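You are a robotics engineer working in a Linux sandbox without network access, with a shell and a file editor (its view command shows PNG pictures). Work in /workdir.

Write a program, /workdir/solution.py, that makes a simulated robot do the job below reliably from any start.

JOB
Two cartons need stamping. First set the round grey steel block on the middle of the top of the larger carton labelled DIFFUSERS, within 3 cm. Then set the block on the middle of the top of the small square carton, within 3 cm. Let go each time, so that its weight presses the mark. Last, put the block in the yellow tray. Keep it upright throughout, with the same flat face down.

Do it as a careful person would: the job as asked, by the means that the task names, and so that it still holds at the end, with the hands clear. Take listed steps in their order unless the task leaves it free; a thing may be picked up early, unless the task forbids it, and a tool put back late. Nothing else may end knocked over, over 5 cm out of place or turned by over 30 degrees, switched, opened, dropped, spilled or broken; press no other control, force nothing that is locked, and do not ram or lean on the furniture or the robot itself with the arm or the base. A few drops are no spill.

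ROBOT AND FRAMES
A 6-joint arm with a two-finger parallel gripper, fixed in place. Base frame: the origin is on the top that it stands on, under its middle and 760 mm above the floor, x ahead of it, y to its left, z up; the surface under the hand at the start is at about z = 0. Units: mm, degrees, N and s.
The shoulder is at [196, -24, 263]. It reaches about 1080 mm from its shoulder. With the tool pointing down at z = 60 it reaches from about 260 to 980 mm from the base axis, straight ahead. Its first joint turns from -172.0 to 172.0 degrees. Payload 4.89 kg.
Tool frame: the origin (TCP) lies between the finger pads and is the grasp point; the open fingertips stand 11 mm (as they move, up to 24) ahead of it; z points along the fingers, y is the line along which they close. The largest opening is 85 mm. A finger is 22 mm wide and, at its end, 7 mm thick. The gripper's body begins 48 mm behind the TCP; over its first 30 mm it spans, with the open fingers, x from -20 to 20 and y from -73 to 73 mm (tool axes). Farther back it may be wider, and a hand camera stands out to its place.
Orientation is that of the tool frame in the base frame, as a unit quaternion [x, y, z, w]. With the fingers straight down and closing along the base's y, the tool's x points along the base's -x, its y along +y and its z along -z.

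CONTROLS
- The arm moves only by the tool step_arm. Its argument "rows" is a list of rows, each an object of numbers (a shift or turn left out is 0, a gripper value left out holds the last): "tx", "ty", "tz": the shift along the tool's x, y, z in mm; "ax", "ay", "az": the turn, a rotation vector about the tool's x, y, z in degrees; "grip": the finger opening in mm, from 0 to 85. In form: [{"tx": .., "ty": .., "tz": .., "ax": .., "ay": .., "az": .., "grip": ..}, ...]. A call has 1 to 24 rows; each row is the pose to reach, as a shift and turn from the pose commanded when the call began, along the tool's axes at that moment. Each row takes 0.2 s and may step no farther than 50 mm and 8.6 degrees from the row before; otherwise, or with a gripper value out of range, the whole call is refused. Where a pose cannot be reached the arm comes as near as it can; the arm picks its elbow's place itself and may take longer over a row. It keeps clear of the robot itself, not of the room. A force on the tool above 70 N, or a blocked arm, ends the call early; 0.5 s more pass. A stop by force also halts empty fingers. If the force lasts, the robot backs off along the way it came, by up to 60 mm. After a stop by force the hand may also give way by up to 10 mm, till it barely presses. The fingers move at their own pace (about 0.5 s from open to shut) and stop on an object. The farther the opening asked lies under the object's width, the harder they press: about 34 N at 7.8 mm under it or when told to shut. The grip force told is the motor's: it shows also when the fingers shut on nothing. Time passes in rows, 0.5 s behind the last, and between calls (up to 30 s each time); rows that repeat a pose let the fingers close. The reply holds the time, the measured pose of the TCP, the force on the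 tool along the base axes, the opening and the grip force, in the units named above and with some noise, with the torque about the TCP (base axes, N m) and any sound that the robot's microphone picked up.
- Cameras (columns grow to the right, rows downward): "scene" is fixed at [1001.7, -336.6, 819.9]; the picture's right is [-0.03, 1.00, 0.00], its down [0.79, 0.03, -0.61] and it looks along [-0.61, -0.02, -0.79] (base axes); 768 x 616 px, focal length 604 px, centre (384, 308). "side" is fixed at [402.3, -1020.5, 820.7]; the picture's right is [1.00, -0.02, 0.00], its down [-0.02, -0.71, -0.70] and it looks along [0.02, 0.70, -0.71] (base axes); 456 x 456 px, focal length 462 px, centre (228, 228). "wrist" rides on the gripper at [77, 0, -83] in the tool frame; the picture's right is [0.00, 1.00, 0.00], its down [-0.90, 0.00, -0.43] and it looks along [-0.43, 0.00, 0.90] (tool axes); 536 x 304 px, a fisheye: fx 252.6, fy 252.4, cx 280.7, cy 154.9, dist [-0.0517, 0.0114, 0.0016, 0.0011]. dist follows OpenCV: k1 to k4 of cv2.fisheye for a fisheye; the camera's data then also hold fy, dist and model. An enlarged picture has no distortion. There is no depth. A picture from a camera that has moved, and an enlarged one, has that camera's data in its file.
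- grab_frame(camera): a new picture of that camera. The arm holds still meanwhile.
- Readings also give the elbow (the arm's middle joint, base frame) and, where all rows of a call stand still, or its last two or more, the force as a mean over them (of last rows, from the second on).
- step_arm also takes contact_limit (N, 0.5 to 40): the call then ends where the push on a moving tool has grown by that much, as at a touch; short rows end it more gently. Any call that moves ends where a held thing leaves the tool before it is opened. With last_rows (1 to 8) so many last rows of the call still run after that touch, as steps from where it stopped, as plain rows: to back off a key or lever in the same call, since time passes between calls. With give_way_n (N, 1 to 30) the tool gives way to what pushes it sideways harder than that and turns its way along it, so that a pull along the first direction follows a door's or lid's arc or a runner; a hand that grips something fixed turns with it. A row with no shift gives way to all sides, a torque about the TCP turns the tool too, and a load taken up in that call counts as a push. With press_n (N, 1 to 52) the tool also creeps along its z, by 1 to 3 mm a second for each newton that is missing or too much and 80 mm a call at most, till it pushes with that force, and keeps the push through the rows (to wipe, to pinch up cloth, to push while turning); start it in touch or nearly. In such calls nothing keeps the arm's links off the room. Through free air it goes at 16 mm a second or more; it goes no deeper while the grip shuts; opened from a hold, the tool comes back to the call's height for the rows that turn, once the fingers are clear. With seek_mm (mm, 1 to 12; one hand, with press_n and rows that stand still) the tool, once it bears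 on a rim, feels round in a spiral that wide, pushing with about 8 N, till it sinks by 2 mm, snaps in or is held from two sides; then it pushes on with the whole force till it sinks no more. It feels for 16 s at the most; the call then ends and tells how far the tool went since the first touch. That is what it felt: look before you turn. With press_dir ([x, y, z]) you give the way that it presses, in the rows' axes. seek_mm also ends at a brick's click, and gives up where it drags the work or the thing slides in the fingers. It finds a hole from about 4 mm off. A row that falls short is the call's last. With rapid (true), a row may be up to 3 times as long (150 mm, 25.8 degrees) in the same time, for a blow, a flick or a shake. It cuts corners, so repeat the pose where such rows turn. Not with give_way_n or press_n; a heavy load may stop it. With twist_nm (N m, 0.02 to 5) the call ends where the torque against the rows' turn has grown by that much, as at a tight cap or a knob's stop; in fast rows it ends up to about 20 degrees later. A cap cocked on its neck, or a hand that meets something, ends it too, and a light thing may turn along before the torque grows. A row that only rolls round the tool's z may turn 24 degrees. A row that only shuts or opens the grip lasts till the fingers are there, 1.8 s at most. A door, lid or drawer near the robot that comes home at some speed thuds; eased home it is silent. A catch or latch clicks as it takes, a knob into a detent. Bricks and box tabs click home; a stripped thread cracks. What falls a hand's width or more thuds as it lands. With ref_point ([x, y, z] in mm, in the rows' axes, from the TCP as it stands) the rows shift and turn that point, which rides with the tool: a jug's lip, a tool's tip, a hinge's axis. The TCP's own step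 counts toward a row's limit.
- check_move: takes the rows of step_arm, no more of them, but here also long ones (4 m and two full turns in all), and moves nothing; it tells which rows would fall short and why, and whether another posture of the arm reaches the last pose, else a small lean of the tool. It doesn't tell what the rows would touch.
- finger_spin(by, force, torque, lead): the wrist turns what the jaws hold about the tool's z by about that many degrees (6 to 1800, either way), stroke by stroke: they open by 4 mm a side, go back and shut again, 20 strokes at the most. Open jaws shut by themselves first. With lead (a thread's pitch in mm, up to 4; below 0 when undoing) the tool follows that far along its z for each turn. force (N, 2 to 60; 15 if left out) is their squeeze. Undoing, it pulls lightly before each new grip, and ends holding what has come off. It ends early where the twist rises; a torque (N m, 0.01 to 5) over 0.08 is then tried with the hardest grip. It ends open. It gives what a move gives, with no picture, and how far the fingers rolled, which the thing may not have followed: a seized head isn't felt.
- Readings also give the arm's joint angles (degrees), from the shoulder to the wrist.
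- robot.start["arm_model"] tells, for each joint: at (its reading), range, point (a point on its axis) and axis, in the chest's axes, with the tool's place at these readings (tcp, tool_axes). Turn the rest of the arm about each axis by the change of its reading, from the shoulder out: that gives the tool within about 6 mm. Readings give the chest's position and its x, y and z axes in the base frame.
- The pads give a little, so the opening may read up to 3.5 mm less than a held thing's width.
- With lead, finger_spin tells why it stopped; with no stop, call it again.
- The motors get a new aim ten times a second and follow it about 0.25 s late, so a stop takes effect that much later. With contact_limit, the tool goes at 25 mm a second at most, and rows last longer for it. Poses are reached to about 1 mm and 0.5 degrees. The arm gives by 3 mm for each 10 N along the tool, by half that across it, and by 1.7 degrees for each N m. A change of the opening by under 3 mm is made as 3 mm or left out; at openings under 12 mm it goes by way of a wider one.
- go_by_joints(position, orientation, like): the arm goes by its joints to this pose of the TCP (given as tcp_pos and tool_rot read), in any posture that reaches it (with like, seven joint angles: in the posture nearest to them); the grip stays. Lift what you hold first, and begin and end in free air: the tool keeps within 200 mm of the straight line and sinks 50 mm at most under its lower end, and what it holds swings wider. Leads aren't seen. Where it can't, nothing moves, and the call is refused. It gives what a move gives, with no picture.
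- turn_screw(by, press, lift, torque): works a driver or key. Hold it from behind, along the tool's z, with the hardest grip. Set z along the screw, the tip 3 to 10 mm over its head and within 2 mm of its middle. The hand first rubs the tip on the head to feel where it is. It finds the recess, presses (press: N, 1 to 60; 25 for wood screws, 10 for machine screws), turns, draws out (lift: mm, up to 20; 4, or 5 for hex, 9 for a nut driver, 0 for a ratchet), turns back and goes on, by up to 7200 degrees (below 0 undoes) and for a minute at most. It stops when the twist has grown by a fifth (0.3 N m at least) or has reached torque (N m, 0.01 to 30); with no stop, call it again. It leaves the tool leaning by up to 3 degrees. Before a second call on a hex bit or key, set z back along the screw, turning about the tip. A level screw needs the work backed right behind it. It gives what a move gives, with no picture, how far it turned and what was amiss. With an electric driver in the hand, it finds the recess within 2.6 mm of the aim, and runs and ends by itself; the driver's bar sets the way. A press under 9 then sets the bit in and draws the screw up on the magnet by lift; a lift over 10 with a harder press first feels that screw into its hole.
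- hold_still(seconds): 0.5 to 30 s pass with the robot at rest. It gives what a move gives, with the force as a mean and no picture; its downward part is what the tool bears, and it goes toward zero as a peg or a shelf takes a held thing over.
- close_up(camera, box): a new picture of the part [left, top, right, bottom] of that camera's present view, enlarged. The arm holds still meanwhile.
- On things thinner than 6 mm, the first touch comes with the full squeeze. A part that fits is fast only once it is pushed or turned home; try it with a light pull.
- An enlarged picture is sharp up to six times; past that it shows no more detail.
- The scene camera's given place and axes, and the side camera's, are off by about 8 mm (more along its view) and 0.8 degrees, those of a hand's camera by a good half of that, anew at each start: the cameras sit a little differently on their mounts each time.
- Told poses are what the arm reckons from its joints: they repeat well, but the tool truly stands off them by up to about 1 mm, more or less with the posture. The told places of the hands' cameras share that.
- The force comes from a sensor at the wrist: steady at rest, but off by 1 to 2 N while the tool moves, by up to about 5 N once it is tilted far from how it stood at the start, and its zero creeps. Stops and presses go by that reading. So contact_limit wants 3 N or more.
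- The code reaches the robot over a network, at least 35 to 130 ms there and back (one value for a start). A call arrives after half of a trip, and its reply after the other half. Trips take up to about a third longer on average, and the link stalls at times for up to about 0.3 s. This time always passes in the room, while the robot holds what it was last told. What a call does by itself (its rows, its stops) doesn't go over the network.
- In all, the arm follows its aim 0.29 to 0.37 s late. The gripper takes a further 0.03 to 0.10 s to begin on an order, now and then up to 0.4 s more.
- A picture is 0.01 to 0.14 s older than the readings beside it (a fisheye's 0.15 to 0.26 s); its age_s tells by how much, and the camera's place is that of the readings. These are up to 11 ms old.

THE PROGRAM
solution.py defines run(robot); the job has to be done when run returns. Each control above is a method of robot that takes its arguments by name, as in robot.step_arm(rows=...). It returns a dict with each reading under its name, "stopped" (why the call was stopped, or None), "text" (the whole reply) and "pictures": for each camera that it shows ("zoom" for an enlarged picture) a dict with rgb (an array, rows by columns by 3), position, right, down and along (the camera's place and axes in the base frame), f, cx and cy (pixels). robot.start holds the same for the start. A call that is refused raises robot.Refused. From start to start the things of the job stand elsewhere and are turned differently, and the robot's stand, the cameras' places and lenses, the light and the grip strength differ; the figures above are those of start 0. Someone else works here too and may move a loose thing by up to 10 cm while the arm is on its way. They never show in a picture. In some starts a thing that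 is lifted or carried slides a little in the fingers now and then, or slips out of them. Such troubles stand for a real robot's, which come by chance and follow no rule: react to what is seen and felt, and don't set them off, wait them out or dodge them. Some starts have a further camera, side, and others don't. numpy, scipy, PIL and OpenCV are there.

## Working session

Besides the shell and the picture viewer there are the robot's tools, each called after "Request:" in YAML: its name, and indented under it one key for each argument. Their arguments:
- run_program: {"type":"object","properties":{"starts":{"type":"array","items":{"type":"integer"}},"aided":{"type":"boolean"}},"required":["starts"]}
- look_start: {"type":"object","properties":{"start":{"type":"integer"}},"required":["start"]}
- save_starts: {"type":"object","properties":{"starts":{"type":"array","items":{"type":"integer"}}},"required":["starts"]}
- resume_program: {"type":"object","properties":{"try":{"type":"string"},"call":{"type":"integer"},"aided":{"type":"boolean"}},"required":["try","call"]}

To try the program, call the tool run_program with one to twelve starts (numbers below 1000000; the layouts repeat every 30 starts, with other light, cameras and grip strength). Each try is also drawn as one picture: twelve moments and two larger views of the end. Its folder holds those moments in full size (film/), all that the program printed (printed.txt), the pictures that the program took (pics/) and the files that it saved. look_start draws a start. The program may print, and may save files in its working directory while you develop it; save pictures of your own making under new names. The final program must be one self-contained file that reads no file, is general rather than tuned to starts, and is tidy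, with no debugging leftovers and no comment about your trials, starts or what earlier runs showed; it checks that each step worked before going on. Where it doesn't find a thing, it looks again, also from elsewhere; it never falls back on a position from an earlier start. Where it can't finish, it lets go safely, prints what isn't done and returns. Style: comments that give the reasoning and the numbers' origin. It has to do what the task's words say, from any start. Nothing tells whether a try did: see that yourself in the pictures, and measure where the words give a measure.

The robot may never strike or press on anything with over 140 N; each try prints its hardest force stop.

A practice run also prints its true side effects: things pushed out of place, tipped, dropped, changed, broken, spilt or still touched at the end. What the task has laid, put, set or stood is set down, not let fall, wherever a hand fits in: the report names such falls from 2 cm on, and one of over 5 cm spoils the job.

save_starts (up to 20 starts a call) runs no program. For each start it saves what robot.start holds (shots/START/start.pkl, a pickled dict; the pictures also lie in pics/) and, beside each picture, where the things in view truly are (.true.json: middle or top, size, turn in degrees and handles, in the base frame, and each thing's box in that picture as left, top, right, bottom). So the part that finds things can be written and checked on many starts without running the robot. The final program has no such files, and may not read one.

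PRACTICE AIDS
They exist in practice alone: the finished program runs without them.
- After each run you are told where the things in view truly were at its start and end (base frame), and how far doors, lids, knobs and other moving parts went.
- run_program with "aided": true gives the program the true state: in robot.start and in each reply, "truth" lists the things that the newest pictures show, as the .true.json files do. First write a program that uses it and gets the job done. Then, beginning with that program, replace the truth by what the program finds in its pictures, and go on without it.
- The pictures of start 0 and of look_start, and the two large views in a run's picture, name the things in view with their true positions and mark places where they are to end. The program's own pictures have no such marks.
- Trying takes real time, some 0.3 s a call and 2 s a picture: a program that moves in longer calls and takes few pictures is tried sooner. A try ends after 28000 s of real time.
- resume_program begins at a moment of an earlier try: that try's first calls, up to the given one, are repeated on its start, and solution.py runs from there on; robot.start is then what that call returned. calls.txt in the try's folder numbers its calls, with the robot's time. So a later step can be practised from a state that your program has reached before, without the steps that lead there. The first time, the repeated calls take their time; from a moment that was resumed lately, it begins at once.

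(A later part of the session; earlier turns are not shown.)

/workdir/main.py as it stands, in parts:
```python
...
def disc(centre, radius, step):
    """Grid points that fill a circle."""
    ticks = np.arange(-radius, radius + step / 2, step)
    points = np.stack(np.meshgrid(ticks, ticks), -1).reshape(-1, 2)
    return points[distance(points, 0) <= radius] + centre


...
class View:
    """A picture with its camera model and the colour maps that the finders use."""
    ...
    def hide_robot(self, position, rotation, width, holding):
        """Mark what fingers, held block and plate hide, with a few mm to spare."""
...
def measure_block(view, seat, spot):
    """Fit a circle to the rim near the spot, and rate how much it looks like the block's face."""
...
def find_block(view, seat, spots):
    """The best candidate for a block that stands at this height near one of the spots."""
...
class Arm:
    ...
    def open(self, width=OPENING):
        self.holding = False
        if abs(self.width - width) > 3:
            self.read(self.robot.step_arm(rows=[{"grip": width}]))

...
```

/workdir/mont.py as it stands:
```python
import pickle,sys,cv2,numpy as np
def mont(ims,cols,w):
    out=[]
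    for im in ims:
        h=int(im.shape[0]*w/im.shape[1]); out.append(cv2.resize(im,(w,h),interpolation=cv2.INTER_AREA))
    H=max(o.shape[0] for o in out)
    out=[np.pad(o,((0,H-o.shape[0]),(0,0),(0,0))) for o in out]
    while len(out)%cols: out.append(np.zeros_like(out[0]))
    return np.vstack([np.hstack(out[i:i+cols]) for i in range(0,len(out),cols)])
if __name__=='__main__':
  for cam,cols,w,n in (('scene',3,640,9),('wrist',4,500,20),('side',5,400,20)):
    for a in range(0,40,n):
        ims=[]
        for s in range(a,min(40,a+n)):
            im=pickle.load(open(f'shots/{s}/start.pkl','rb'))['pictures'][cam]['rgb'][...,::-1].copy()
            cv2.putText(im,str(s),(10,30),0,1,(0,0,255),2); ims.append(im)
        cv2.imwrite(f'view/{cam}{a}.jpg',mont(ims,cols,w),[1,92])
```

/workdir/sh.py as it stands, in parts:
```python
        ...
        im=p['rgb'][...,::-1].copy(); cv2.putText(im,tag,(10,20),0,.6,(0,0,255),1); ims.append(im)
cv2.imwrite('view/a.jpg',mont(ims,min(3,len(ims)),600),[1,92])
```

Request:
run_program:
  starts: [1040,1041,1042,1043,1044,1045,1046,1047,1048,1049]

```text
start 1040: the program ran to its end; ended at 140 s after 144 calls; force stops 0; side effects: none; picture: runs/017_start1040/film.png
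truly, at the start (base frame, mm): steel bench block middle [488.0, -376.0, 11.0], turned -94.0 degrees; stock box middle [420.0, -725.0, 55.0], turned -136.0 degrees; small cardboard box middle [756.0, -330.0, 30.0], turned -35.0 degrees; yellow parts tray middle [182.0, -513.0, 14.0], turned 26.0 degrees; insulating tape roll middle [654.0, -258.0, 9.0], turned 135.0 degrees
truly, at the end (base frame, mm): steel bench block middle [181.0, -514.0, 15.0], turned -120.0 degrees; stock box middle [420.0, -726.0, 55.0], turned -136.0 degrees; small cardboard box middle [756.0, -330.0, 30.0], turned -35.0 degrees; yellow parts tray middle [182.0, -513.0, 14.0], turned 26.0 degrees
The block was set down and let go: large carton.
The block was set down and let go: small carton.
The block was set down and let go: yellow tray.

start 1041: the program ran to its end; ended at 221 s after 206 calls; force stops 0; side effects: none; picture: runs/017_start1041/film.png
truly, at the start (base frame, mm): steel bench block middle [225.0, -396.0, 11.0], turned -10.0 degrees; stock box middle [65.0, -800.0, 55.0], turned -171.0 degrees; small cardboard box middle [349.0, -630.0, 30.0], turned -84.0 degrees; yellow parts tray middle [188.0, -256.0, 14.0], turned -92.0 degrees; insulating tape roll middle [413.0, -490.0, 9.0], turned 90.0 degrees
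truly, at the end (base frame, mm): steel bench block middle [187.0, -258.0, 15.0], turned 91.0 degrees; stock box middle [65.0, -800.0, 55.0], turned -171.0 degrees; small cardboard box middle [349.0, -630.0, 30.0], turned -84.0 degrees; yellow parts tray middle [188.0, -255.0, 14.0], turned -92.0 degrees; insulating tape roll middle [413.0, -490.0, 9.0], turned 90.0 degrees
The block slipped out of the fingers.
The block slipped out of the fingers.
The block was set down and let go: large carton.
The block was set down and let go: small carton.
The block slipped out of the fingers.
The block was set down and let go: yellow tray.

start 1042: the program ran to its end; ended at 199 s after 198 calls; force stops 0; side effects: parts tray was pushed out of place; picture: runs/017_start1042/film.png
truly, at the start (base frame, mm): steel bench block middle [344.0, -28.0, 11.0], turned 82.0 degrees; stock box middle [117.0, -505.0, 55.0], turned 148.0 degrees; small cardboard box middle [652.0, -421.0, 30.0], turned 175.0 degrees; yellow parts tray middle [274.0, -258.0, 14.0], turned -3.0 degrees; insulating tape roll middle [462.0, -137.0, 9.0], turned 135.0 degrees
truly, at the end (base frame, mm): steel bench block middle [249.0, -387.0, 15.0], turned -62.0 degrees; stock box middle [117.0, -505.0, 55.0], turned 148.0 degrees; small cardboard box middle [652.0, -421.0, 30.0], turned 175.0 degrees; yellow parts tray middle [252.0, -388.0, 14.0], turned -20.0 degrees; insulating tape roll middle [462.0, -137.0, 9.0], turned 135.0 degrees
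The block slipped out of the fingers.
The block slipped out of the fingers.
The block slipped out of the fingers.
The block was set down and let go: large carton.
The block was set down and let go: small carton.
The block was set down and let go: yellow tray.

start 1043: the program ran to its end; ended at 204 s after 195 calls; force stops 0; side effects: none; picture: runs/017_start1043/film.png
truly, at the start (base frame, mm): steel bench block middle [216.0, 241.0, 11.0], turned -127.0 degrees; stock box middle [585.0, 369.0, 55.0], turned -124.0 degrees; small cardboard box middle [394.0, 596.0, 30.0], turned -63.0 degrees; yellow parts tray middle [363.0, 7.0, 14.0], turned -127.0 degrees
truly, at the end (base frame, mm): steel bench block middle [365.0, 7.0, 15.0], turned 78.0 degrees; stock box middle [586.0, 369.0, 55.0], turned -124.0 degrees; small cardboard box middle [394.0, 596.0, 30.0], turned -63.0 degrees; yellow parts tray middle [364.0, 7.0, 14.0], turned -127.0 degrees
The block slipped out of the fingers.
The block slipped out of the fingers.
The block was set down and let go: large carton.
The block was set down and let go: small carton.
The block slipped out of the fingers.
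The block was set down and let go: yellow tray.

start 1044: the program ran to its end; ended at 140 s after 140 calls; force stops 0; side effects: none; picture: runs/017_start1044/film.png
truly, at the start (base frame, mm): steel bench block middle [421.0, -143.0, 11.0], turned -123.0 degrees; stock box middle [455.0, -674.0, 55.0], turned -175.0 degrees; small cardboard box middle [593.0, -356.0, 30.0], turned -147.0 degrees; yellow parts tray middle [150.0, -419.0, 14.0], turned 97.0 degrees
truly, at the end (base frame, mm): steel bench block middle [148.0, -419.0, 15.0], turned -97.0 degrees; stock box middle [455.0, -674.0, 55.0], turned -175.0 degrees; small cardboard box middle [593.0, -356.0, 30.0], turned -147.0 degrees; yellow parts tray middle [150.0, -419.0, 14.0], turned 97.0 degrees
The block was set down and let go: large carton.
The block was set down and let go: small carton.
The block was set down and let go: yellow tray.

start 1045: the program ran to its end; ended at 126 s after 132 calls; force stops 0; side effects: none; picture: runs/017_start1045/film.png
truly, at the start (base frame, mm): steel bench block middle [479.0, -180.0, 11.0], turned -118.0 degrees; stock box middle [404.0, -668.0, 55.0], turned -133.0 degrees; small cardboard box middle [559.0, -491.0, 30.0], turned -137.0 degrees; yellow parts tray middle [371.0, -425.0, 14.0], turned -134.0 degrees; insulating tape roll middle [547.0, -146.0, 9.0], turned 135.0 degrees
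truly, at the end (base frame, mm): steel bench block middle [369.0, -423.0, 15.0], turned -160.0 degrees; stock box middle [404.0, -668.0, 55.0], turned -133.0 degrees; small cardboard box middle [559.0, -491.0, 30.0], turned -137.0 degrees; yellow parts tray middle [371.0, -425.0, 14.0], turned -134.0 degrees; insulating tape roll middle [547.0, -146.0, 9.0], turned 135.0 degrees
The block was set down and let go: large carton.
The block was set down and let go: small carton.
The block was set down and let go: yellow tray.

start 1046: the program ran to its end; ended at 133 s after 132 calls; force stops 0; side effects: none; picture: runs/017_start1046/film.png
truly, at the start (base frame, mm): steel bench block middle [623.0, -438.0, 11.0], turned 110.0 degrees; stock box middle [515.0, -657.0, 55.0], turned -135.0 degrees; small cardboard box middle [728.0, -304.0, 30.0], turned 140.0 degrees; yellow parts tray middle [479.0, -388.0, 14.0], turned -148.0 degrees; insulating tape roll middle [643.0, -247.0, 9.0], turned 135.0 degrees
truly, at the end (base frame, mm): steel bench block middle [478.0, -389.0, 15.0], turned 95.0 degrees; stock box middle [515.0, -657.0, 55.0], turned -135.0 degrees; small cardboard box middle [728.0, -304.0, 30.0], turned 141.0 degrees; yellow parts tray middle [479.0, -388.0, 14.0], turned -148.0 degrees; insulating tape roll middle [643.0, -247.0, 9.0], turned 135.0 degrees
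The block was set down and let go: large carton.
The block was set down and let go: small carton.
The block was set down and let go: yellow tray.

start 1047: the program ran to its end; ended at 131 s after 134 calls; force stops 0; side effects: none; picture: runs/017_start1047/film.png
truly, at the start (base frame, mm): steel bench block middle [402.0, -338.0, 11.0], turned -146.0 degrees; stock box middle [419.0, -572.0, 55.0], turned 84.0 degrees; small cardboard box middle [672.0, -346.0, 30.0], turned 93.0 degrees; yellow parts tray middle [275.0, -213.0, 14.0], turned -47.0 degrees; insulating tape roll middle [532.0, -207.0, 9.0], turned 135.0 degrees
truly, at the end (base frame, mm): steel bench block middle [274.0, -213.0, 15.0], turned -55.0 degrees; stock box middle [419.0, -572.0, 55.0], turned 84.0 degrees; small cardboard box middle [673.0, -346.0, 30.0], turned 93.0 degrees; yellow parts tray middle [275.0, -212.0, 14.0], turned -47.0 degrees; insulating tape roll middle [532.0, -207.0, 9.0], turned 135.0 degrees
The block was set down and let go: large carton.
The block was set down and let go: small carton.
The block was set down and let go: yellow tray.

start 1048: the program ran to its end; ended at 162 s after 153 calls; force stops 0; side effects: none; picture: runs/017_start1048/film.png
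truly, at the start (base frame, mm): steel bench block middle [510.0, -255.0, 11.0], turned -158.0 degrees; stock box middle [413.0, -588.0, 55.0], turned -115.0 degrees; small cardboard box middle [676.0, -454.0, 30.0], turned -73.0 degrees; yellow parts tray middle [286.0, -429.0, 14.0], turned 133.0 degrees; insulating tape roll middle [659.0, -263.0, 9.0], turned 135.0 degrees
truly, at the end (base frame, mm): steel bench block middle [284.0, -429.0, 15.0], turned 92.0 degrees; stock box middle [413.0, -588.0, 55.0], turned -115.0 degrees; small cardboard box middle [676.0, -454.0, 30.0], turned -73.0 degrees; yellow parts tray middle [286.0, -429.0, 14.0], turned 133.0 degrees
The block slipped out of the fingers.
The block was set down and let go: large carton.
The block was set down and let go: small carton.
The block was set down and let go: yellow tray.

start 1049: the program ran to its end; ended at 142 s after 140 calls; force stops 0; side effects: none; picture: runs/017_start1049/film.png
truly, at the start (base frame, mm): steel bench block middle [432.0, 15.0, 11.0], turned 93.0 degrees; stock box middle [617.0, -265.0, 55.0], turned 153.0 degrees; small cardboard box middle [762.0, 78.0, 30.0], turned 95.0 degrees; yellow parts tray middle [259.0, -333.0, 14.0], turned 74.0 degrees; insulating tape roll middle [385.0, 80.0, 9.0], turned -180.0 degrees
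truly, at the end (base frame, mm): steel bench block middle [258.0, -332.0, 15.0], turned 91.0 degrees; stock box middle [617.0, -265.0, 55.0], turned 153.0 degrees; small cardboard box middle [762.0, 78.0, 30.0], turned 95.0 degrees; yellow parts tray middle [259.0, -333.0, 14.0], turned 74.0 degrees
The block was set down and let go: large carton.
The block was set down and let go: small carton.
The block was set down and let go: yellow tray.
```

View /workdir/runs/016_start1037/film.png

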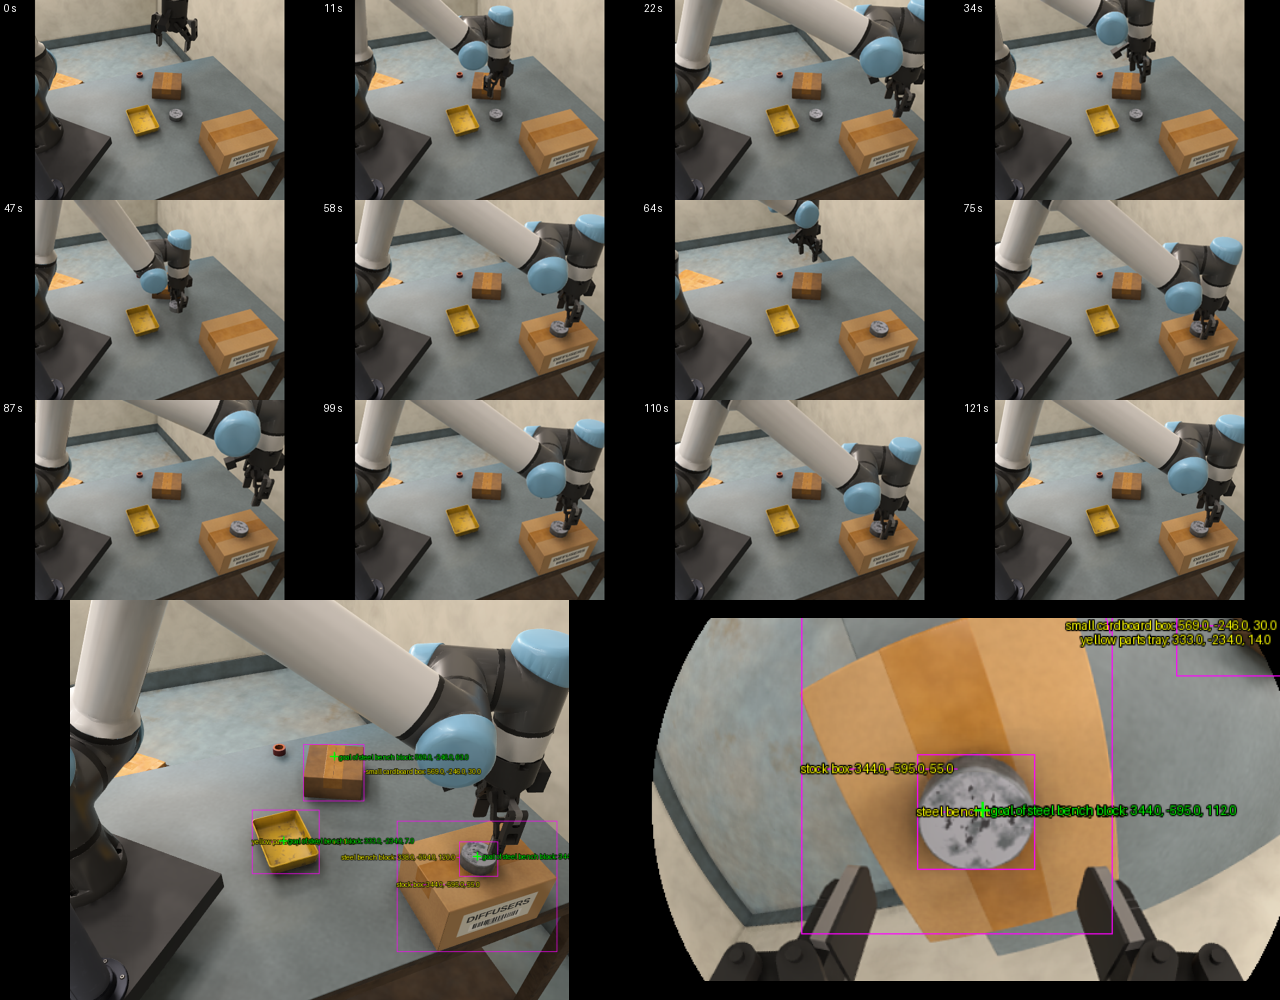

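```bash
cd /workdir && cat > pm.py <<'EOF'
# montage of a run's own wrist pictures: pm.py run first last
import sys,glob,json,cv2,numpy as np
from mont import mont
d,a,b=sys.argv[1],int(sys.argv[2]),int(sys.argv[3]); ims=[]
for f in sorted(glob.glob(d+'/pics/*.png')):
    k=int(f.split('/')[-1][:3])
    if a<=k<=b:
        im=cv2.imread(f); p=json.load(open(f[:-3]+'json'))
        cv2.putText(im,f"{k} {np.round(p['position']).astype(int).tolist()}",(60,20),0,.6,(0,0,255),2); ims.append(im)
cv2.imwrite('view/a.jpg',mont(ims,4 if len(ims)>9 else 3,420 if len(ims)>9 else 536),[1,90]); print(len(ims))
EOF
tail -75 runs/016_start1037/calls.txt | tr '\n' ';'; ls runs/016_start1037/pics | grep png | tr '\n' ' '; python3 pm.py runs/016_start1037 62 125
```

```text
69 69.1 s check_move;70 69.2 s check_move;71 69.2 s check_move;72 70.5 s step_arm;73 72.5 s step_arm;74 72.5 s grab_frame;75 73.9 s step_arm;76 75.2 s step_arm;77 75.3 s grab_frame;78 76.7 s step_arm;79 76.8 s check_move;80 78.0 s step_arm;81 78.1 s grab_frame;82 78.8 s check_move;83 78.8 s check_move;84 78.9 s check_move;85 80.1 s step_arm;86 81.3 s step_arm;87 81.3 s grab_frame;88 82.7 s step_arm;89 84.0 s step_arm;90 84.1 s grab_frame;91 85.5 s step_arm;92 85.5 s check_move;93 86.8 s step_arm;94 86.9 s grab_frame;95 87.5 s check_move;96 87.6 s check_move;97 87.6 s check_move;98 88.9 s step_arm;99 90.0 s step_arm;100 90.1 s grab_frame;101 91.3 s step_arm;102 92.7 s step_arm;103 92.8 s grab_frame;104 94.2 s step_arm;105 94.3 s check_move;106 95.5 s step_arm;107 95.6 s grab_frame;108 96.3 s check_move;109 96.4 s check_move;110 96.4 s check_move;111 97.7 s step_arm;112 98.8 s step_arm;113 98.8 s grab_frame;114 100.1 s step_arm;115 101.4 s step_arm;116 101.5 s grab_frame;117 102.9 s step_arm;118 103.0 s check_move;119 104.2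 s step_arm;120 104.3 s grab_frame;121 105.0 s check_move;122 105.0 s check_move;123 105.1 s check_move;124 106.3 s step_arm;125 107.5 s step_arm;126 107.5 s grab_frame;127 108.8 s step_arm;128 110.2 s step_arm;129 110.2 s grab_frame;130 111.7 s step_arm;131 111.7 s check_move;132 113.0 s step_arm;133 113.0 s grab_frame;134 113.7 s check_move;135 113.7 s check_move;136 113.8 s check_move;137 115.3 s step_arm;138 116.5 s step_arm;139 116.5 s grab_frame;140 117.8 s step_arm;141 119.1 s step_arm;142 119.2 s grab_frame;143 120.6 s step_arm;000_scene.png 000_side.png 000_wrist.png 004_wrist.png 008_wrist.png 011_wrist.png 015_wrist.png 018_wrist.png 023_wrist.png 026_wrist.png 030_wrist.png 034_wrist.png 037_wrist.png 041_wrist.png 049_wrist.png 051_wrist.png 053_wrist.png 058_wrist.png 060_wrist.png 063_wrist.png 066_wrist.png 072_wrist.png 076_wrist.png 079_wrist.png 086_wrist.png 090_wrist.png 094_wrist.png 101_wrist.png 104_wrist.png 109_wrist.png 115_wrist.png 119_wrist.png 123_wrist.png 130_wrist.png 133_wrist.png 138_wrist.png 144_wrist.png 148_wrist.png 152_wrist.png 159_wrist.png 162_wrist.png 14
```

View /workdir/view/a.jpg

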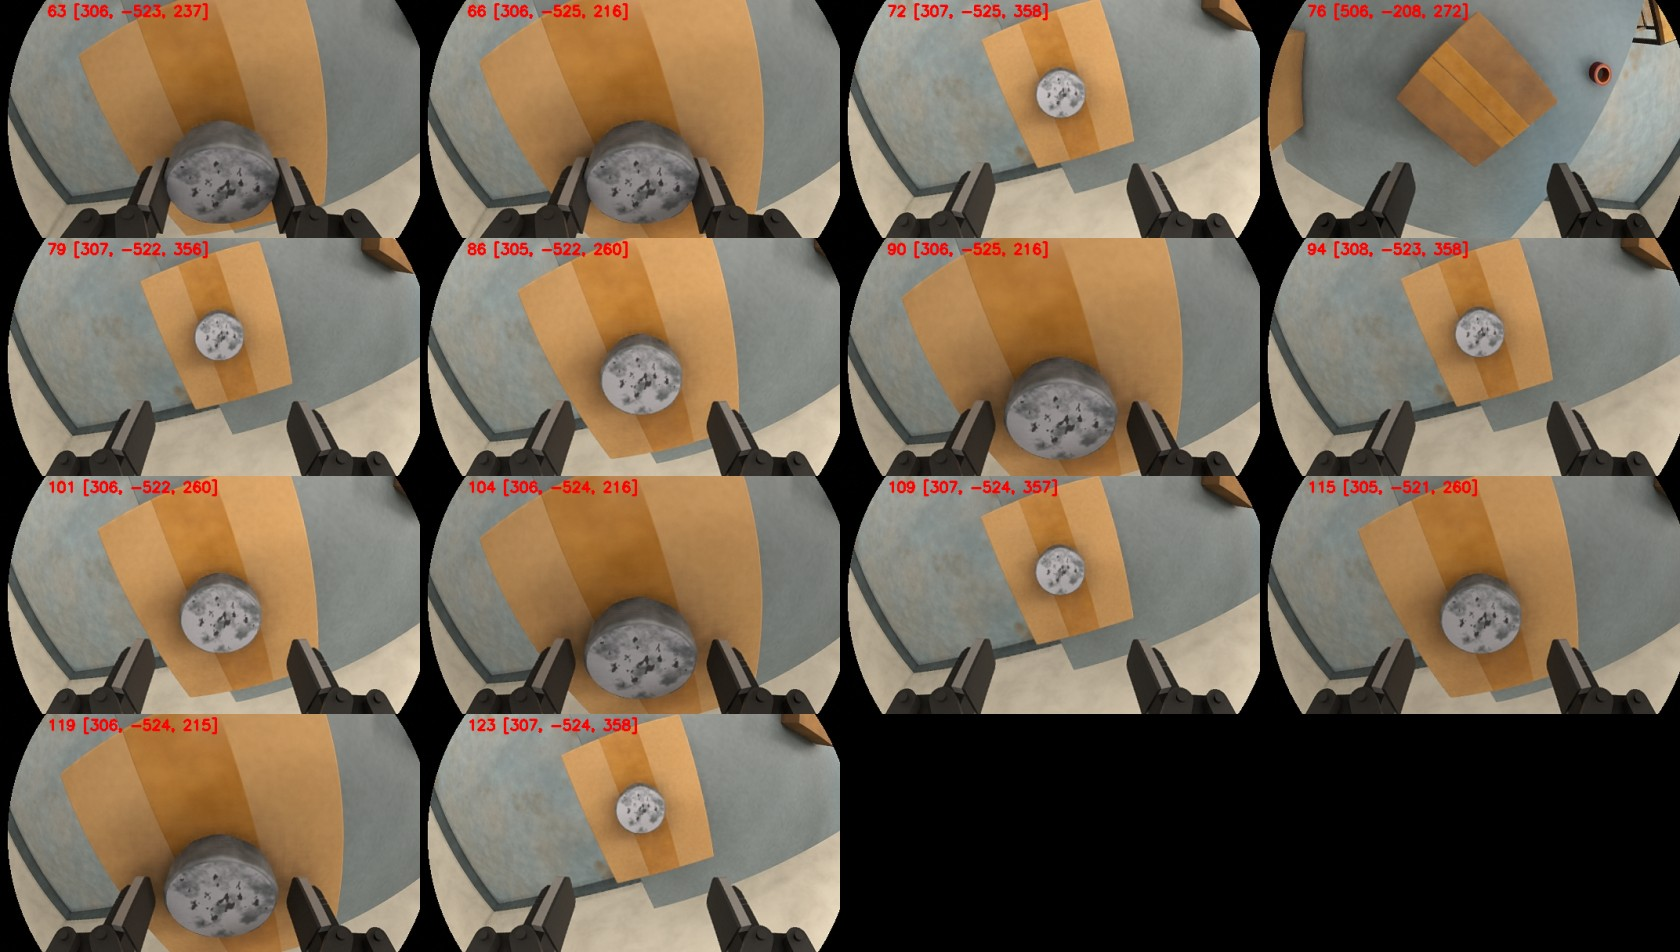

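```bash
cd /workdir && cat > rp.py <<'EOF'
import sys,glob,json,numpy as np,cv2
from main import *
def load(d,k,width=76,holding=False):
    p=json.load(open(f'{d}/pics/{k:03d}_wrist.json')); p['rgb']=cv2.imread(f'{d}/pics/{k:03d}_wrist.png')[...,::-1]
    v=View(p)
    # tool pose from the camera pose
    M=np.array([[0,1,0],[-0.9033,0,-0.429],[-0.429,0,0.9033]])
    R=Rotation.from_matrix(v.axes.T@M); pos=v.eye-R.apply([77,0,-83])
    v.hide_robot(pos,R,width,holding); return v,pos,R
if __name__=='__main__':
    d='runs/016_start1037'
    for k in (79,86,90,94,101,104,115,119):
        v,pos,R=load(d,k)
        b=find_block(v,110,disc(np.array([338,-594.]),120,3))
        print(k,pos.round(1),b.xy.round(1),round(b.score,2), [ (m.xy.round(1),round(m.score,2)) for m in [measure_block(v,110,np.array([338,-594.]))]])
EOF
python3 rp.py
```

```text
79 [ 339.5 -590.7  272.3] [ 338.2 -590.6] 1.0 [(array([ 338.3, -590.6]), np.float64(1.0))]
86 [ 337.7 -592.   176.8] [ 341.5 -592.7] 0.65 [(array([ 340.6, -595.5]), np.float64(0.48))]
90 [ 339.1 -593.7  132.5] [ 344.9 -606.4] 0.57 [(array([ 338.4, -592.1]), np.float64(0.55))]
94 [ 340.1 -593.   274.9] [ 338.1 -590.3] 1.0 [(array([ 338.1, -590.3]), np.float64(1.0))]
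101 [ 338.1 -591.2  176.9] [ 341.6 -592.9] 0.66 [(array([ 340.7, -595.4]), np.float64(0.49))]
104 [ 338.7 -593.2  132.5] [ 345.  -607.9] 0.53 [(array([ 338.5, -593.3]), np.float64(0.54))]
115 [ 337.4 -591.1  177.1] [ 335.  -584.7] 0.61 [(array([ 340.5, -595.8]), np.float64(0.47))]
119 [ 339.2 -593.7  131.9] [ 345.2 -607.6] 0.53 [(array([ 338.7, -593. ]), np.float64(0.53))]
```

View /workdir/runs/017_start1042/film.png

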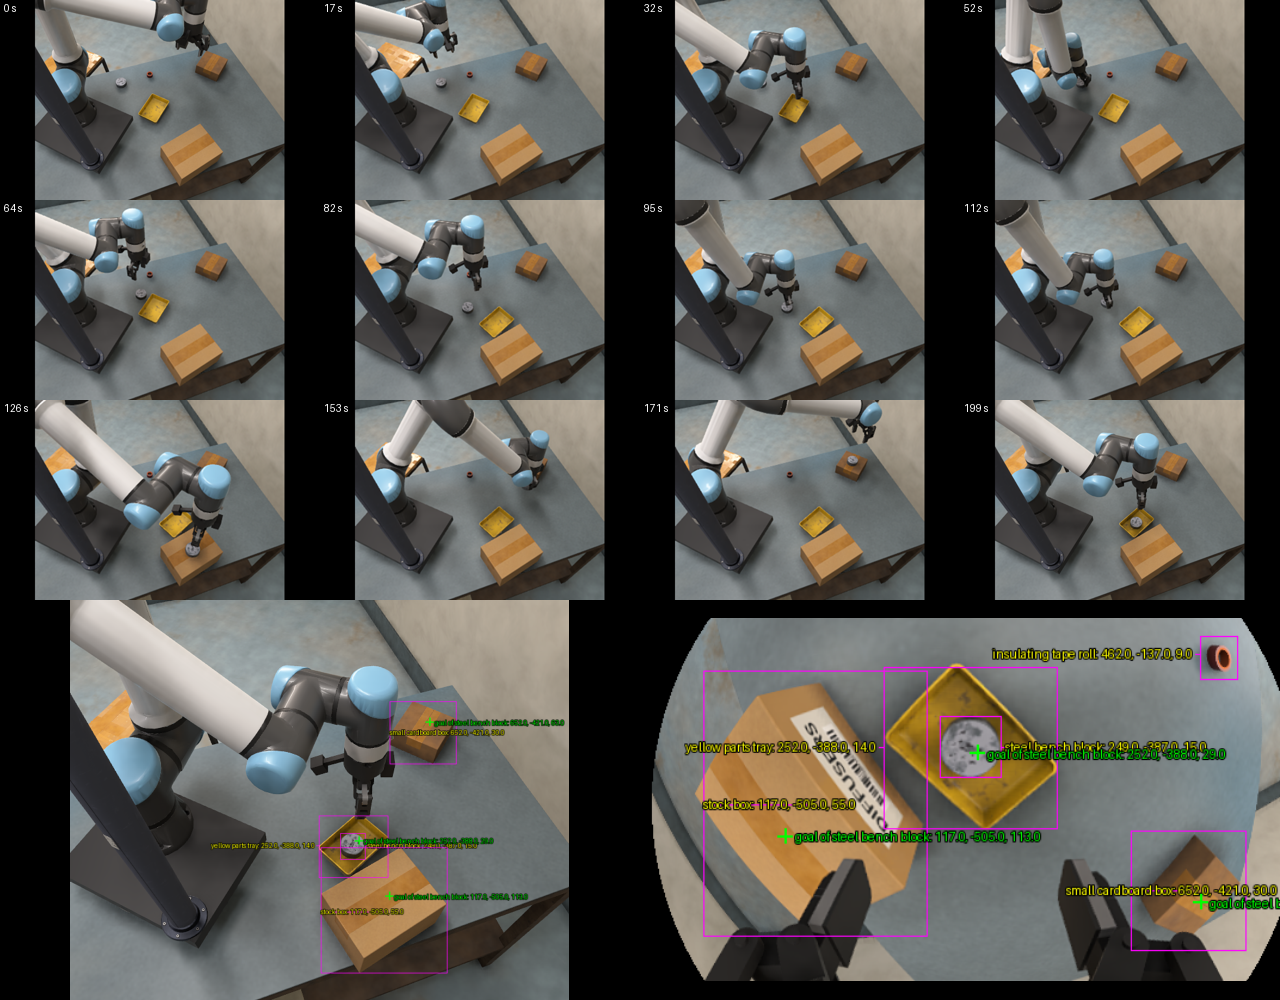

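View /workdir/runs/016_start1031/film.png

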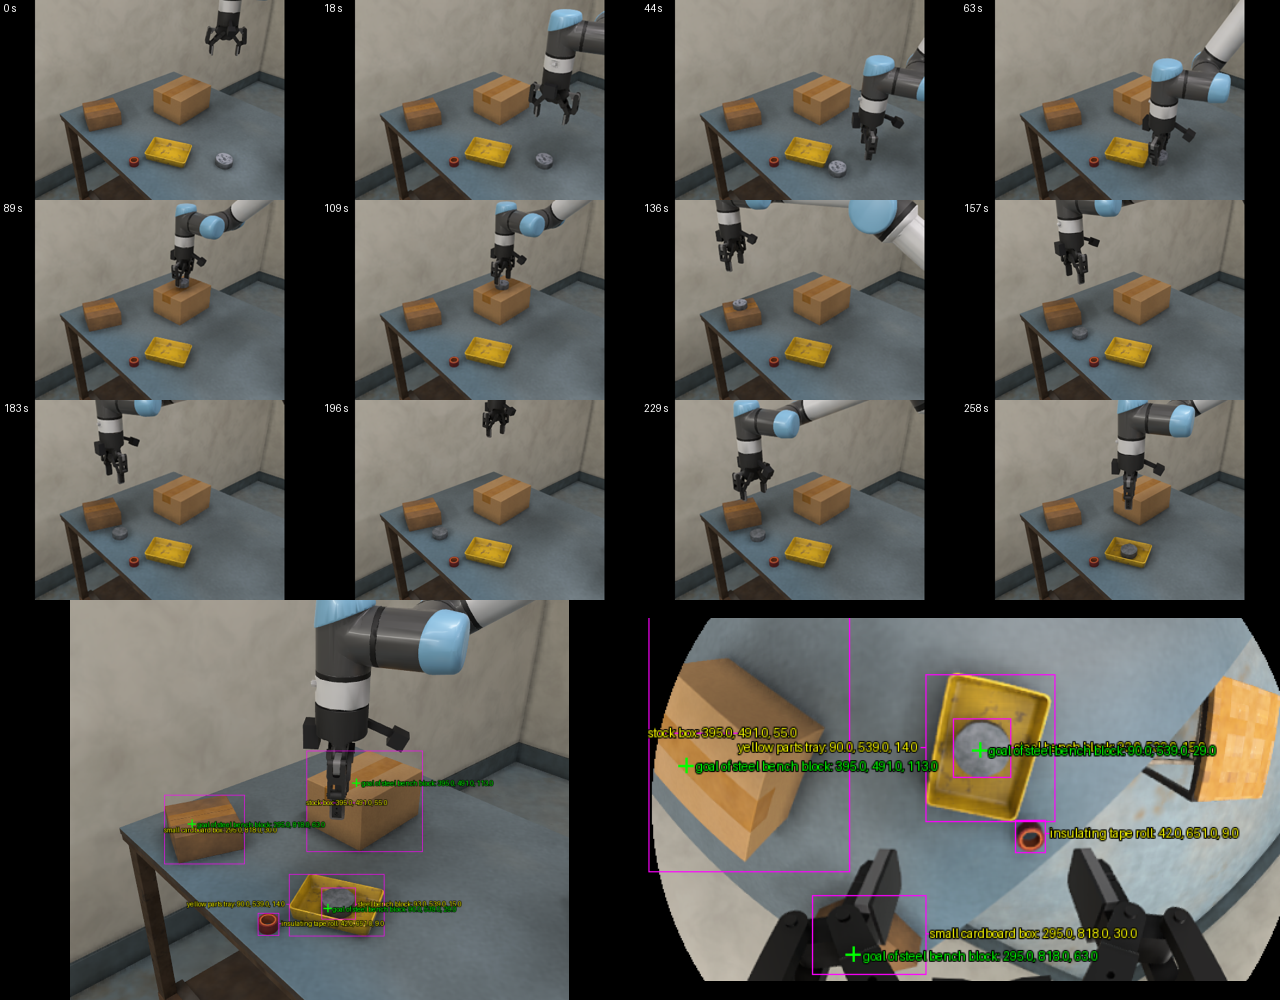

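```bash
cd /workdir && cat main.py devtail.py > solution.py && python3 pm.py runs/017_start1042 44 100
```

```text
12
```

View /workdir/view/a.jpg

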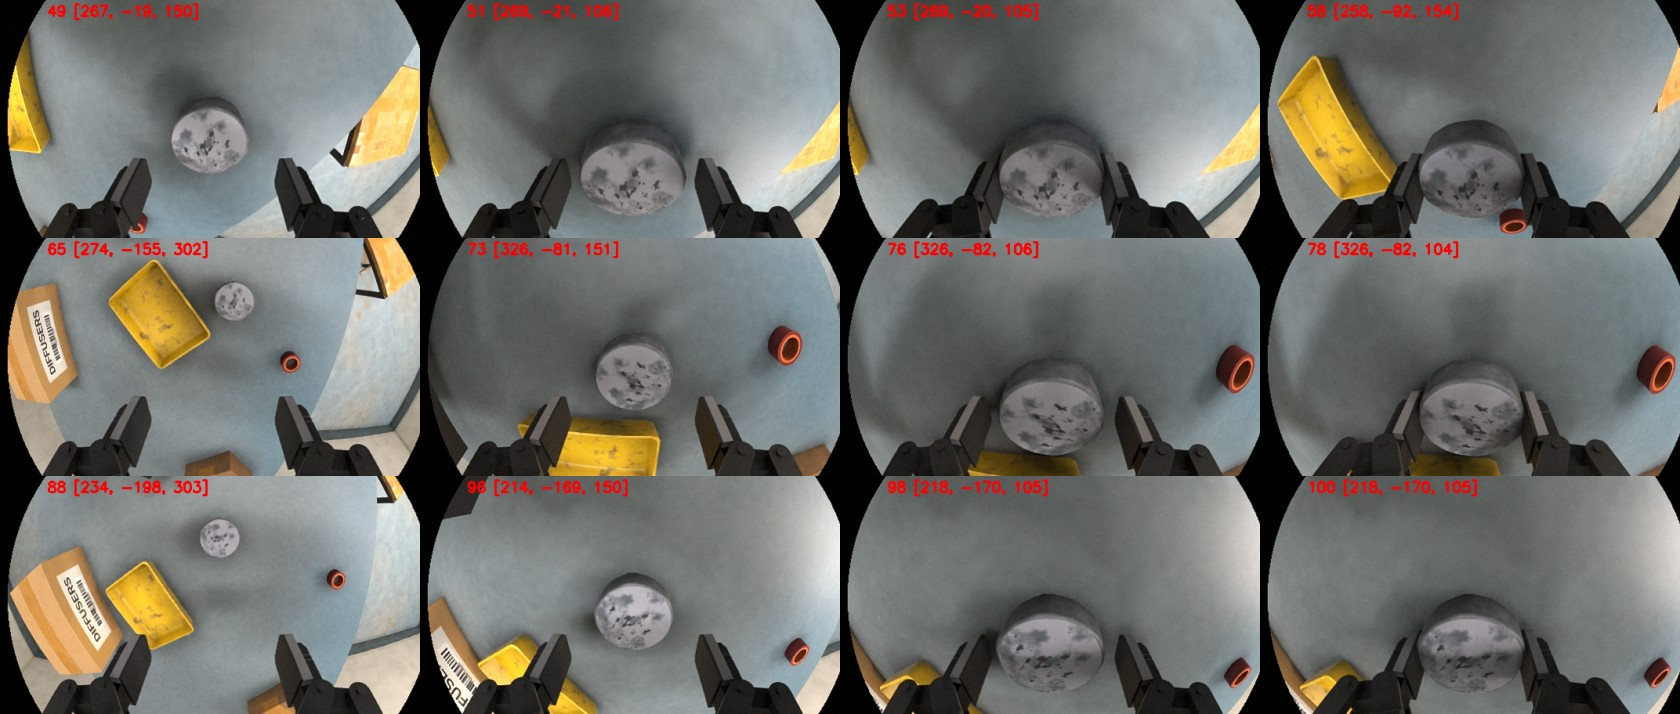

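Request:
run_program:
  starts: [1031,1036,1037,1042]
  aided: true

```text
start 1031: the program ran to its end; ended at 165 s after 173 calls; force stops 0; side effects: none; picture: runs/018_start1031/film.png
truly, at the start (base frame, mm): steel bench block middle [60.0, 357.0, 11.0], turned -46.0 degrees; stock box middle [394.0, 491.0, 55.0], turned 139.0 degrees; small cardboard box middle [294.0, 817.0, 30.0], turned -64.0 degrees; yellow parts tray middle [90.0, 540.0, 14.0], turned 74.0 degrees
truly, at the end (base frame, mm): steel bench block middle [91.0, 540.0, 15.0], turned 32.0 degrees; stock box middle [395.0, 491.0, 55.0], turned 139.0 degrees; small cardboard box middle [294.0, 818.0, 30.0], turned -64.0 degrees; yellow parts tray middle [90.0, 540.0, 14.0], turned 74.0 degrees; insulating tape roll middle [42.0, 651.0, 9.0], turned -135.0 degrees
The block slipped out of the fingers.
The block was set down and let go: large carton.
The block slipped out of the fingers.
The block was set down and let go: small carton.
The block was set down and let go: yellow tray.

start 1036: the program ran to its end; ended at 132 s after 138 calls; force stops 0; side effects: none; picture: runs/018_start1036/film.png
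truly, at the start (base frame, mm): steel bench block middle [493.0, 96.0, 11.0], turned 157.0 degrees; stock box middle [702.0, -349.0, 55.0], turned -100.0 degrees; small cardboard box middle [673.0, -51.0, 30.0], turned 141.0 degrees; yellow parts tray middle [304.0, -202.0, 14.0], turned -116.0 degrees
truly, at the end (base frame, mm): steel bench block middle [301.0, -199.0, 15.0], turned 115.0 degrees; stock box middle [702.0, -349.0, 55.0], turned -100.0 degrees; small cardboard box middle [673.0, -51.0, 30.0], turned 141.0 degrees; yellow parts tray middle [304.0, -202.0, 14.0], turned -116.0 degrees; insulating tape roll middle [393.0, 80.0, 9.0], turned -180.0 degrees
The block was set down and let go: large carton.
The block was set down and let go: small carton.
The block was set down and let go: yellow tray.

start 1037: the program ran to its end; ended at 117 s after 143 calls; force stops 0; side effects: none; picture: runs/018_start1037/film.png
truly, at the start (base frame, mm): steel bench block middle [419.0, -347.0, 11.0], turned -144.0 degrees; stock box middle [344.0, -595.0, 55.0], turned -47.0 degrees; small cardboard box middle [569.0, -246.0, 30.0], turned 19.0 degrees; yellow parts tray middle [333.0, -234.0, 14.0], turned 45.0 degrees
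truly, at the end (base frame, mm): steel bench block middle [339.0, -591.0, 120.0], turned -164.0 degrees; stock box middle [344.0, -595.0, 55.0], turned -47.0 degrees; small cardboard box middle [569.0, -246.0, 30.0], turned 19.0 degrees; yellow parts tray middle [333.0, -234.0, 14.0], turned 45.0 degrees
The block was set down and let go: large carton.
Stopped: the block could not be gripped. Not done: small carton, yellow tray.

start 1042: the program ran to its end; ended at 179 s after 184 calls; force stops 0; side effects: none; picture: runs/018_start1042/film.png
truly, at the start (base frame, mm): steel bench block middle [344.0, -28.0, 11.0], turned 82.0 degrees; stock box middle [117.0, -505.0, 55.0], turned 148.0 degrees; small cardboard box middle [652.0, -421.0, 30.0], turned 175.0 degrees; yellow parts tray middle [274.0, -258.0, 14.0], turned -3.0 degrees; insulating tape roll middle [462.0, -137.0, 9.0], turned 135.0 degrees
truly, at the end (base frame, mm): steel bench block middle [270.0, -256.0, 15.0], turned -10.0 degrees; stock box middle [117.0, -505.0, 55.0], turned 148.0 degrees; small cardboard box middle [652.0, -421.0, 30.0], turned 175.0 degrees; yellow parts tray middle [273.0, -258.0, 14.0], turned -3.0 degrees; insulating tape roll middle [462.0, -137.0, 9.0], turned 135.0 degrees
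The block was set down and let go: large carton.
The block slipped out of the fingers.
The block slid in the fingers; it was set down for a new grip.
The block was set down and let go: small carton.
The block was set down and let go: yellow tray.
```

```bash
cd /workdir && sed -n 66,82p runs/017_start1042/calls.txt | tr '\n' ';'; echo; ls runs/016_start1036/pics | grep png | tr '\n' ' '; tail -45 runs/016_start1036/calls.txt | tr '\n' ';'; python3 pm.py runs/016_start1036 118 200; cp view/a.jpg view/b.jpg; ls runs/016_start1031/pics | grep png | tr '\n' ' ';  python3 pm.py runs/016_start1031 145 200
```

```text
66 73.4 s step_arm;67 73.4 s grab_frame;68 73.5 s check_move;69 74.8 s step_arm;70 76.5 s step_arm;71 78.2 s step_arm;72 79.4 s step_arm;73 79.5 s check_move;74 81.6 s step_arm;75 81.6 s grab_frame;76 82.5 s check_move;77 82.5 s check_move;78 82.6 s check_move;79 83.7 s step_arm;80 84.8 s step_arm;81 88.7 s step_arm;82 88.8 s grab_frame;
000_scene.png 000_side.png 000_wrist.png 005_wrist.png 008_wrist.png 011_wrist.png 015_wrist.png 018_wrist.png 023_wrist.png 027_wrist.png 030_wrist.png 034_wrist.png 037_wrist.png 041_wrist.png 049_wrist.png 051_wrist.png 053_wrist.png 058_wrist.png 060_wrist.png 063_wrist.png 065_wrist.png 067_wrist.png 070_wrist.png 073_wrist.png 079_wrist.png 083_wrist.png 086_wrist.png 093_wrist.png 096_wrist.png 099_wrist.png 103_wrist.png 105_wrist.png 108_wrist.png 110_wrist.png 114_wrist.png 119_wrist.png 123_wrist.png 126_wrist.png 134_wrist.png 136_wrist.png 139_wrist.png 148_wrist.png 151_wrist.png 158_wrist.png 161_wrist.png 163_wrist.png 172_wrist.png 175_wrist.png 109 107.1 s grab_frame;110 107.8 s check_move;111 107.8 s check_move;112 107.9 s check_move;113 109.0 s step_arm;114 110.1 s step_arm;115 111.7 s step_arm;116 111.7 s grab_frame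;117 114.5 s step_arm;118 114.6 s grab_frame;119 116.5 s step_arm;120 116.6 s grab_frame;121 116.8 s check_move;122 117.7 s step_arm;123 119.1 s step_arm;124 120.6 s step_arm;125 122.0 s step_arm;126 122.0 s check_move;127 123.1 s step_arm;128 123.2 s grab_frame;129 123.7 s check_move;130 124.8 s step_arm;131 124.9 s grab_frame;132 125.6 s check_move;133 125.6 s check_move;134 125.7 s check_move;135 126.8 s step_arm;136 127.9 s step_arm;137 129.5 s step_arm;138 129.5 s grab_frame;139 132.3 s step_arm;140 132.3 s grab_frame;141 134.3 s step_arm;142 134.3 s grab_frame;143 134.6 s check_move;144 135.5 s step_arm;145 137.3 s step_arm;146 138.8 s step_arm;147 140.4 s step_arm;148 140.4 s check_move;149 141.5 s step_arm;150 141.6 s grab_frame;151 142.1 s check_move;152 143.4 s step_arm;153 143.4 s grab_frame;13
000_scene.png 000_side.png 000_wrist.png 005_wrist.png 008_wrist.png 011_wrist.png 015_wrist.png 018_wrist.png 023_wrist.png 026_wrist.png 030_wrist.png 033_wrist.png 037_wrist.png 040_wrist.png 044_wrist.png 052_wrist.png 056_wrist.png 059_wrist.png 068_wrist.png 070_wrist.png 072_wrist.png 077_wrist.png 084_wrist.png 092_wrist.png 094_wrist.png 096_wrist.png 101_wrist.png 103_wrist.png 107_wrist.png 113_wrist.png 116_wrist.png 120_wrist.png 126_wrist.png 130_wrist.png 132_wrist.png 137_wrist.png 139_wrist.png 141_wrist.png 143_wrist.png 147_wrist.png 152_wrist.png 156_wrist.png 159_wrist.png 167_wrist.png 169_wrist.png 172_wrist.png 181_wrist.png 184_wrist.png 187_wrist.png 188_scene.png 191_wrist.png 194_wrist.png 197_wrist.png 198_side.png 202_wrist.png 203_scene.png 204_side.png 207_wrist.png 208_scene.png 209_side.png 212_wrist.png 215_wrist.png 218_wrist.png 222_wrist.png 223_scene.png 226_wrist.png 229_wrist.png 232_wrist.png 233_side.png 237_wrist.png 238_scene.png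 239_side.png 242_wrist.png 243_scene.png 244_side.png 247_wrist.png 248_scene.png 249_side.png 256_wrist.png 259_wrist.png 261_wrist.png 268_wrist.png 271_wrist.png 279_wrist.png 281_wrist.png 283_wrist.png 288_wrist.png 290_wrist.png 292_wrist.png 294_wrist.png 297_wrist.png 303_wrist.png 15
```

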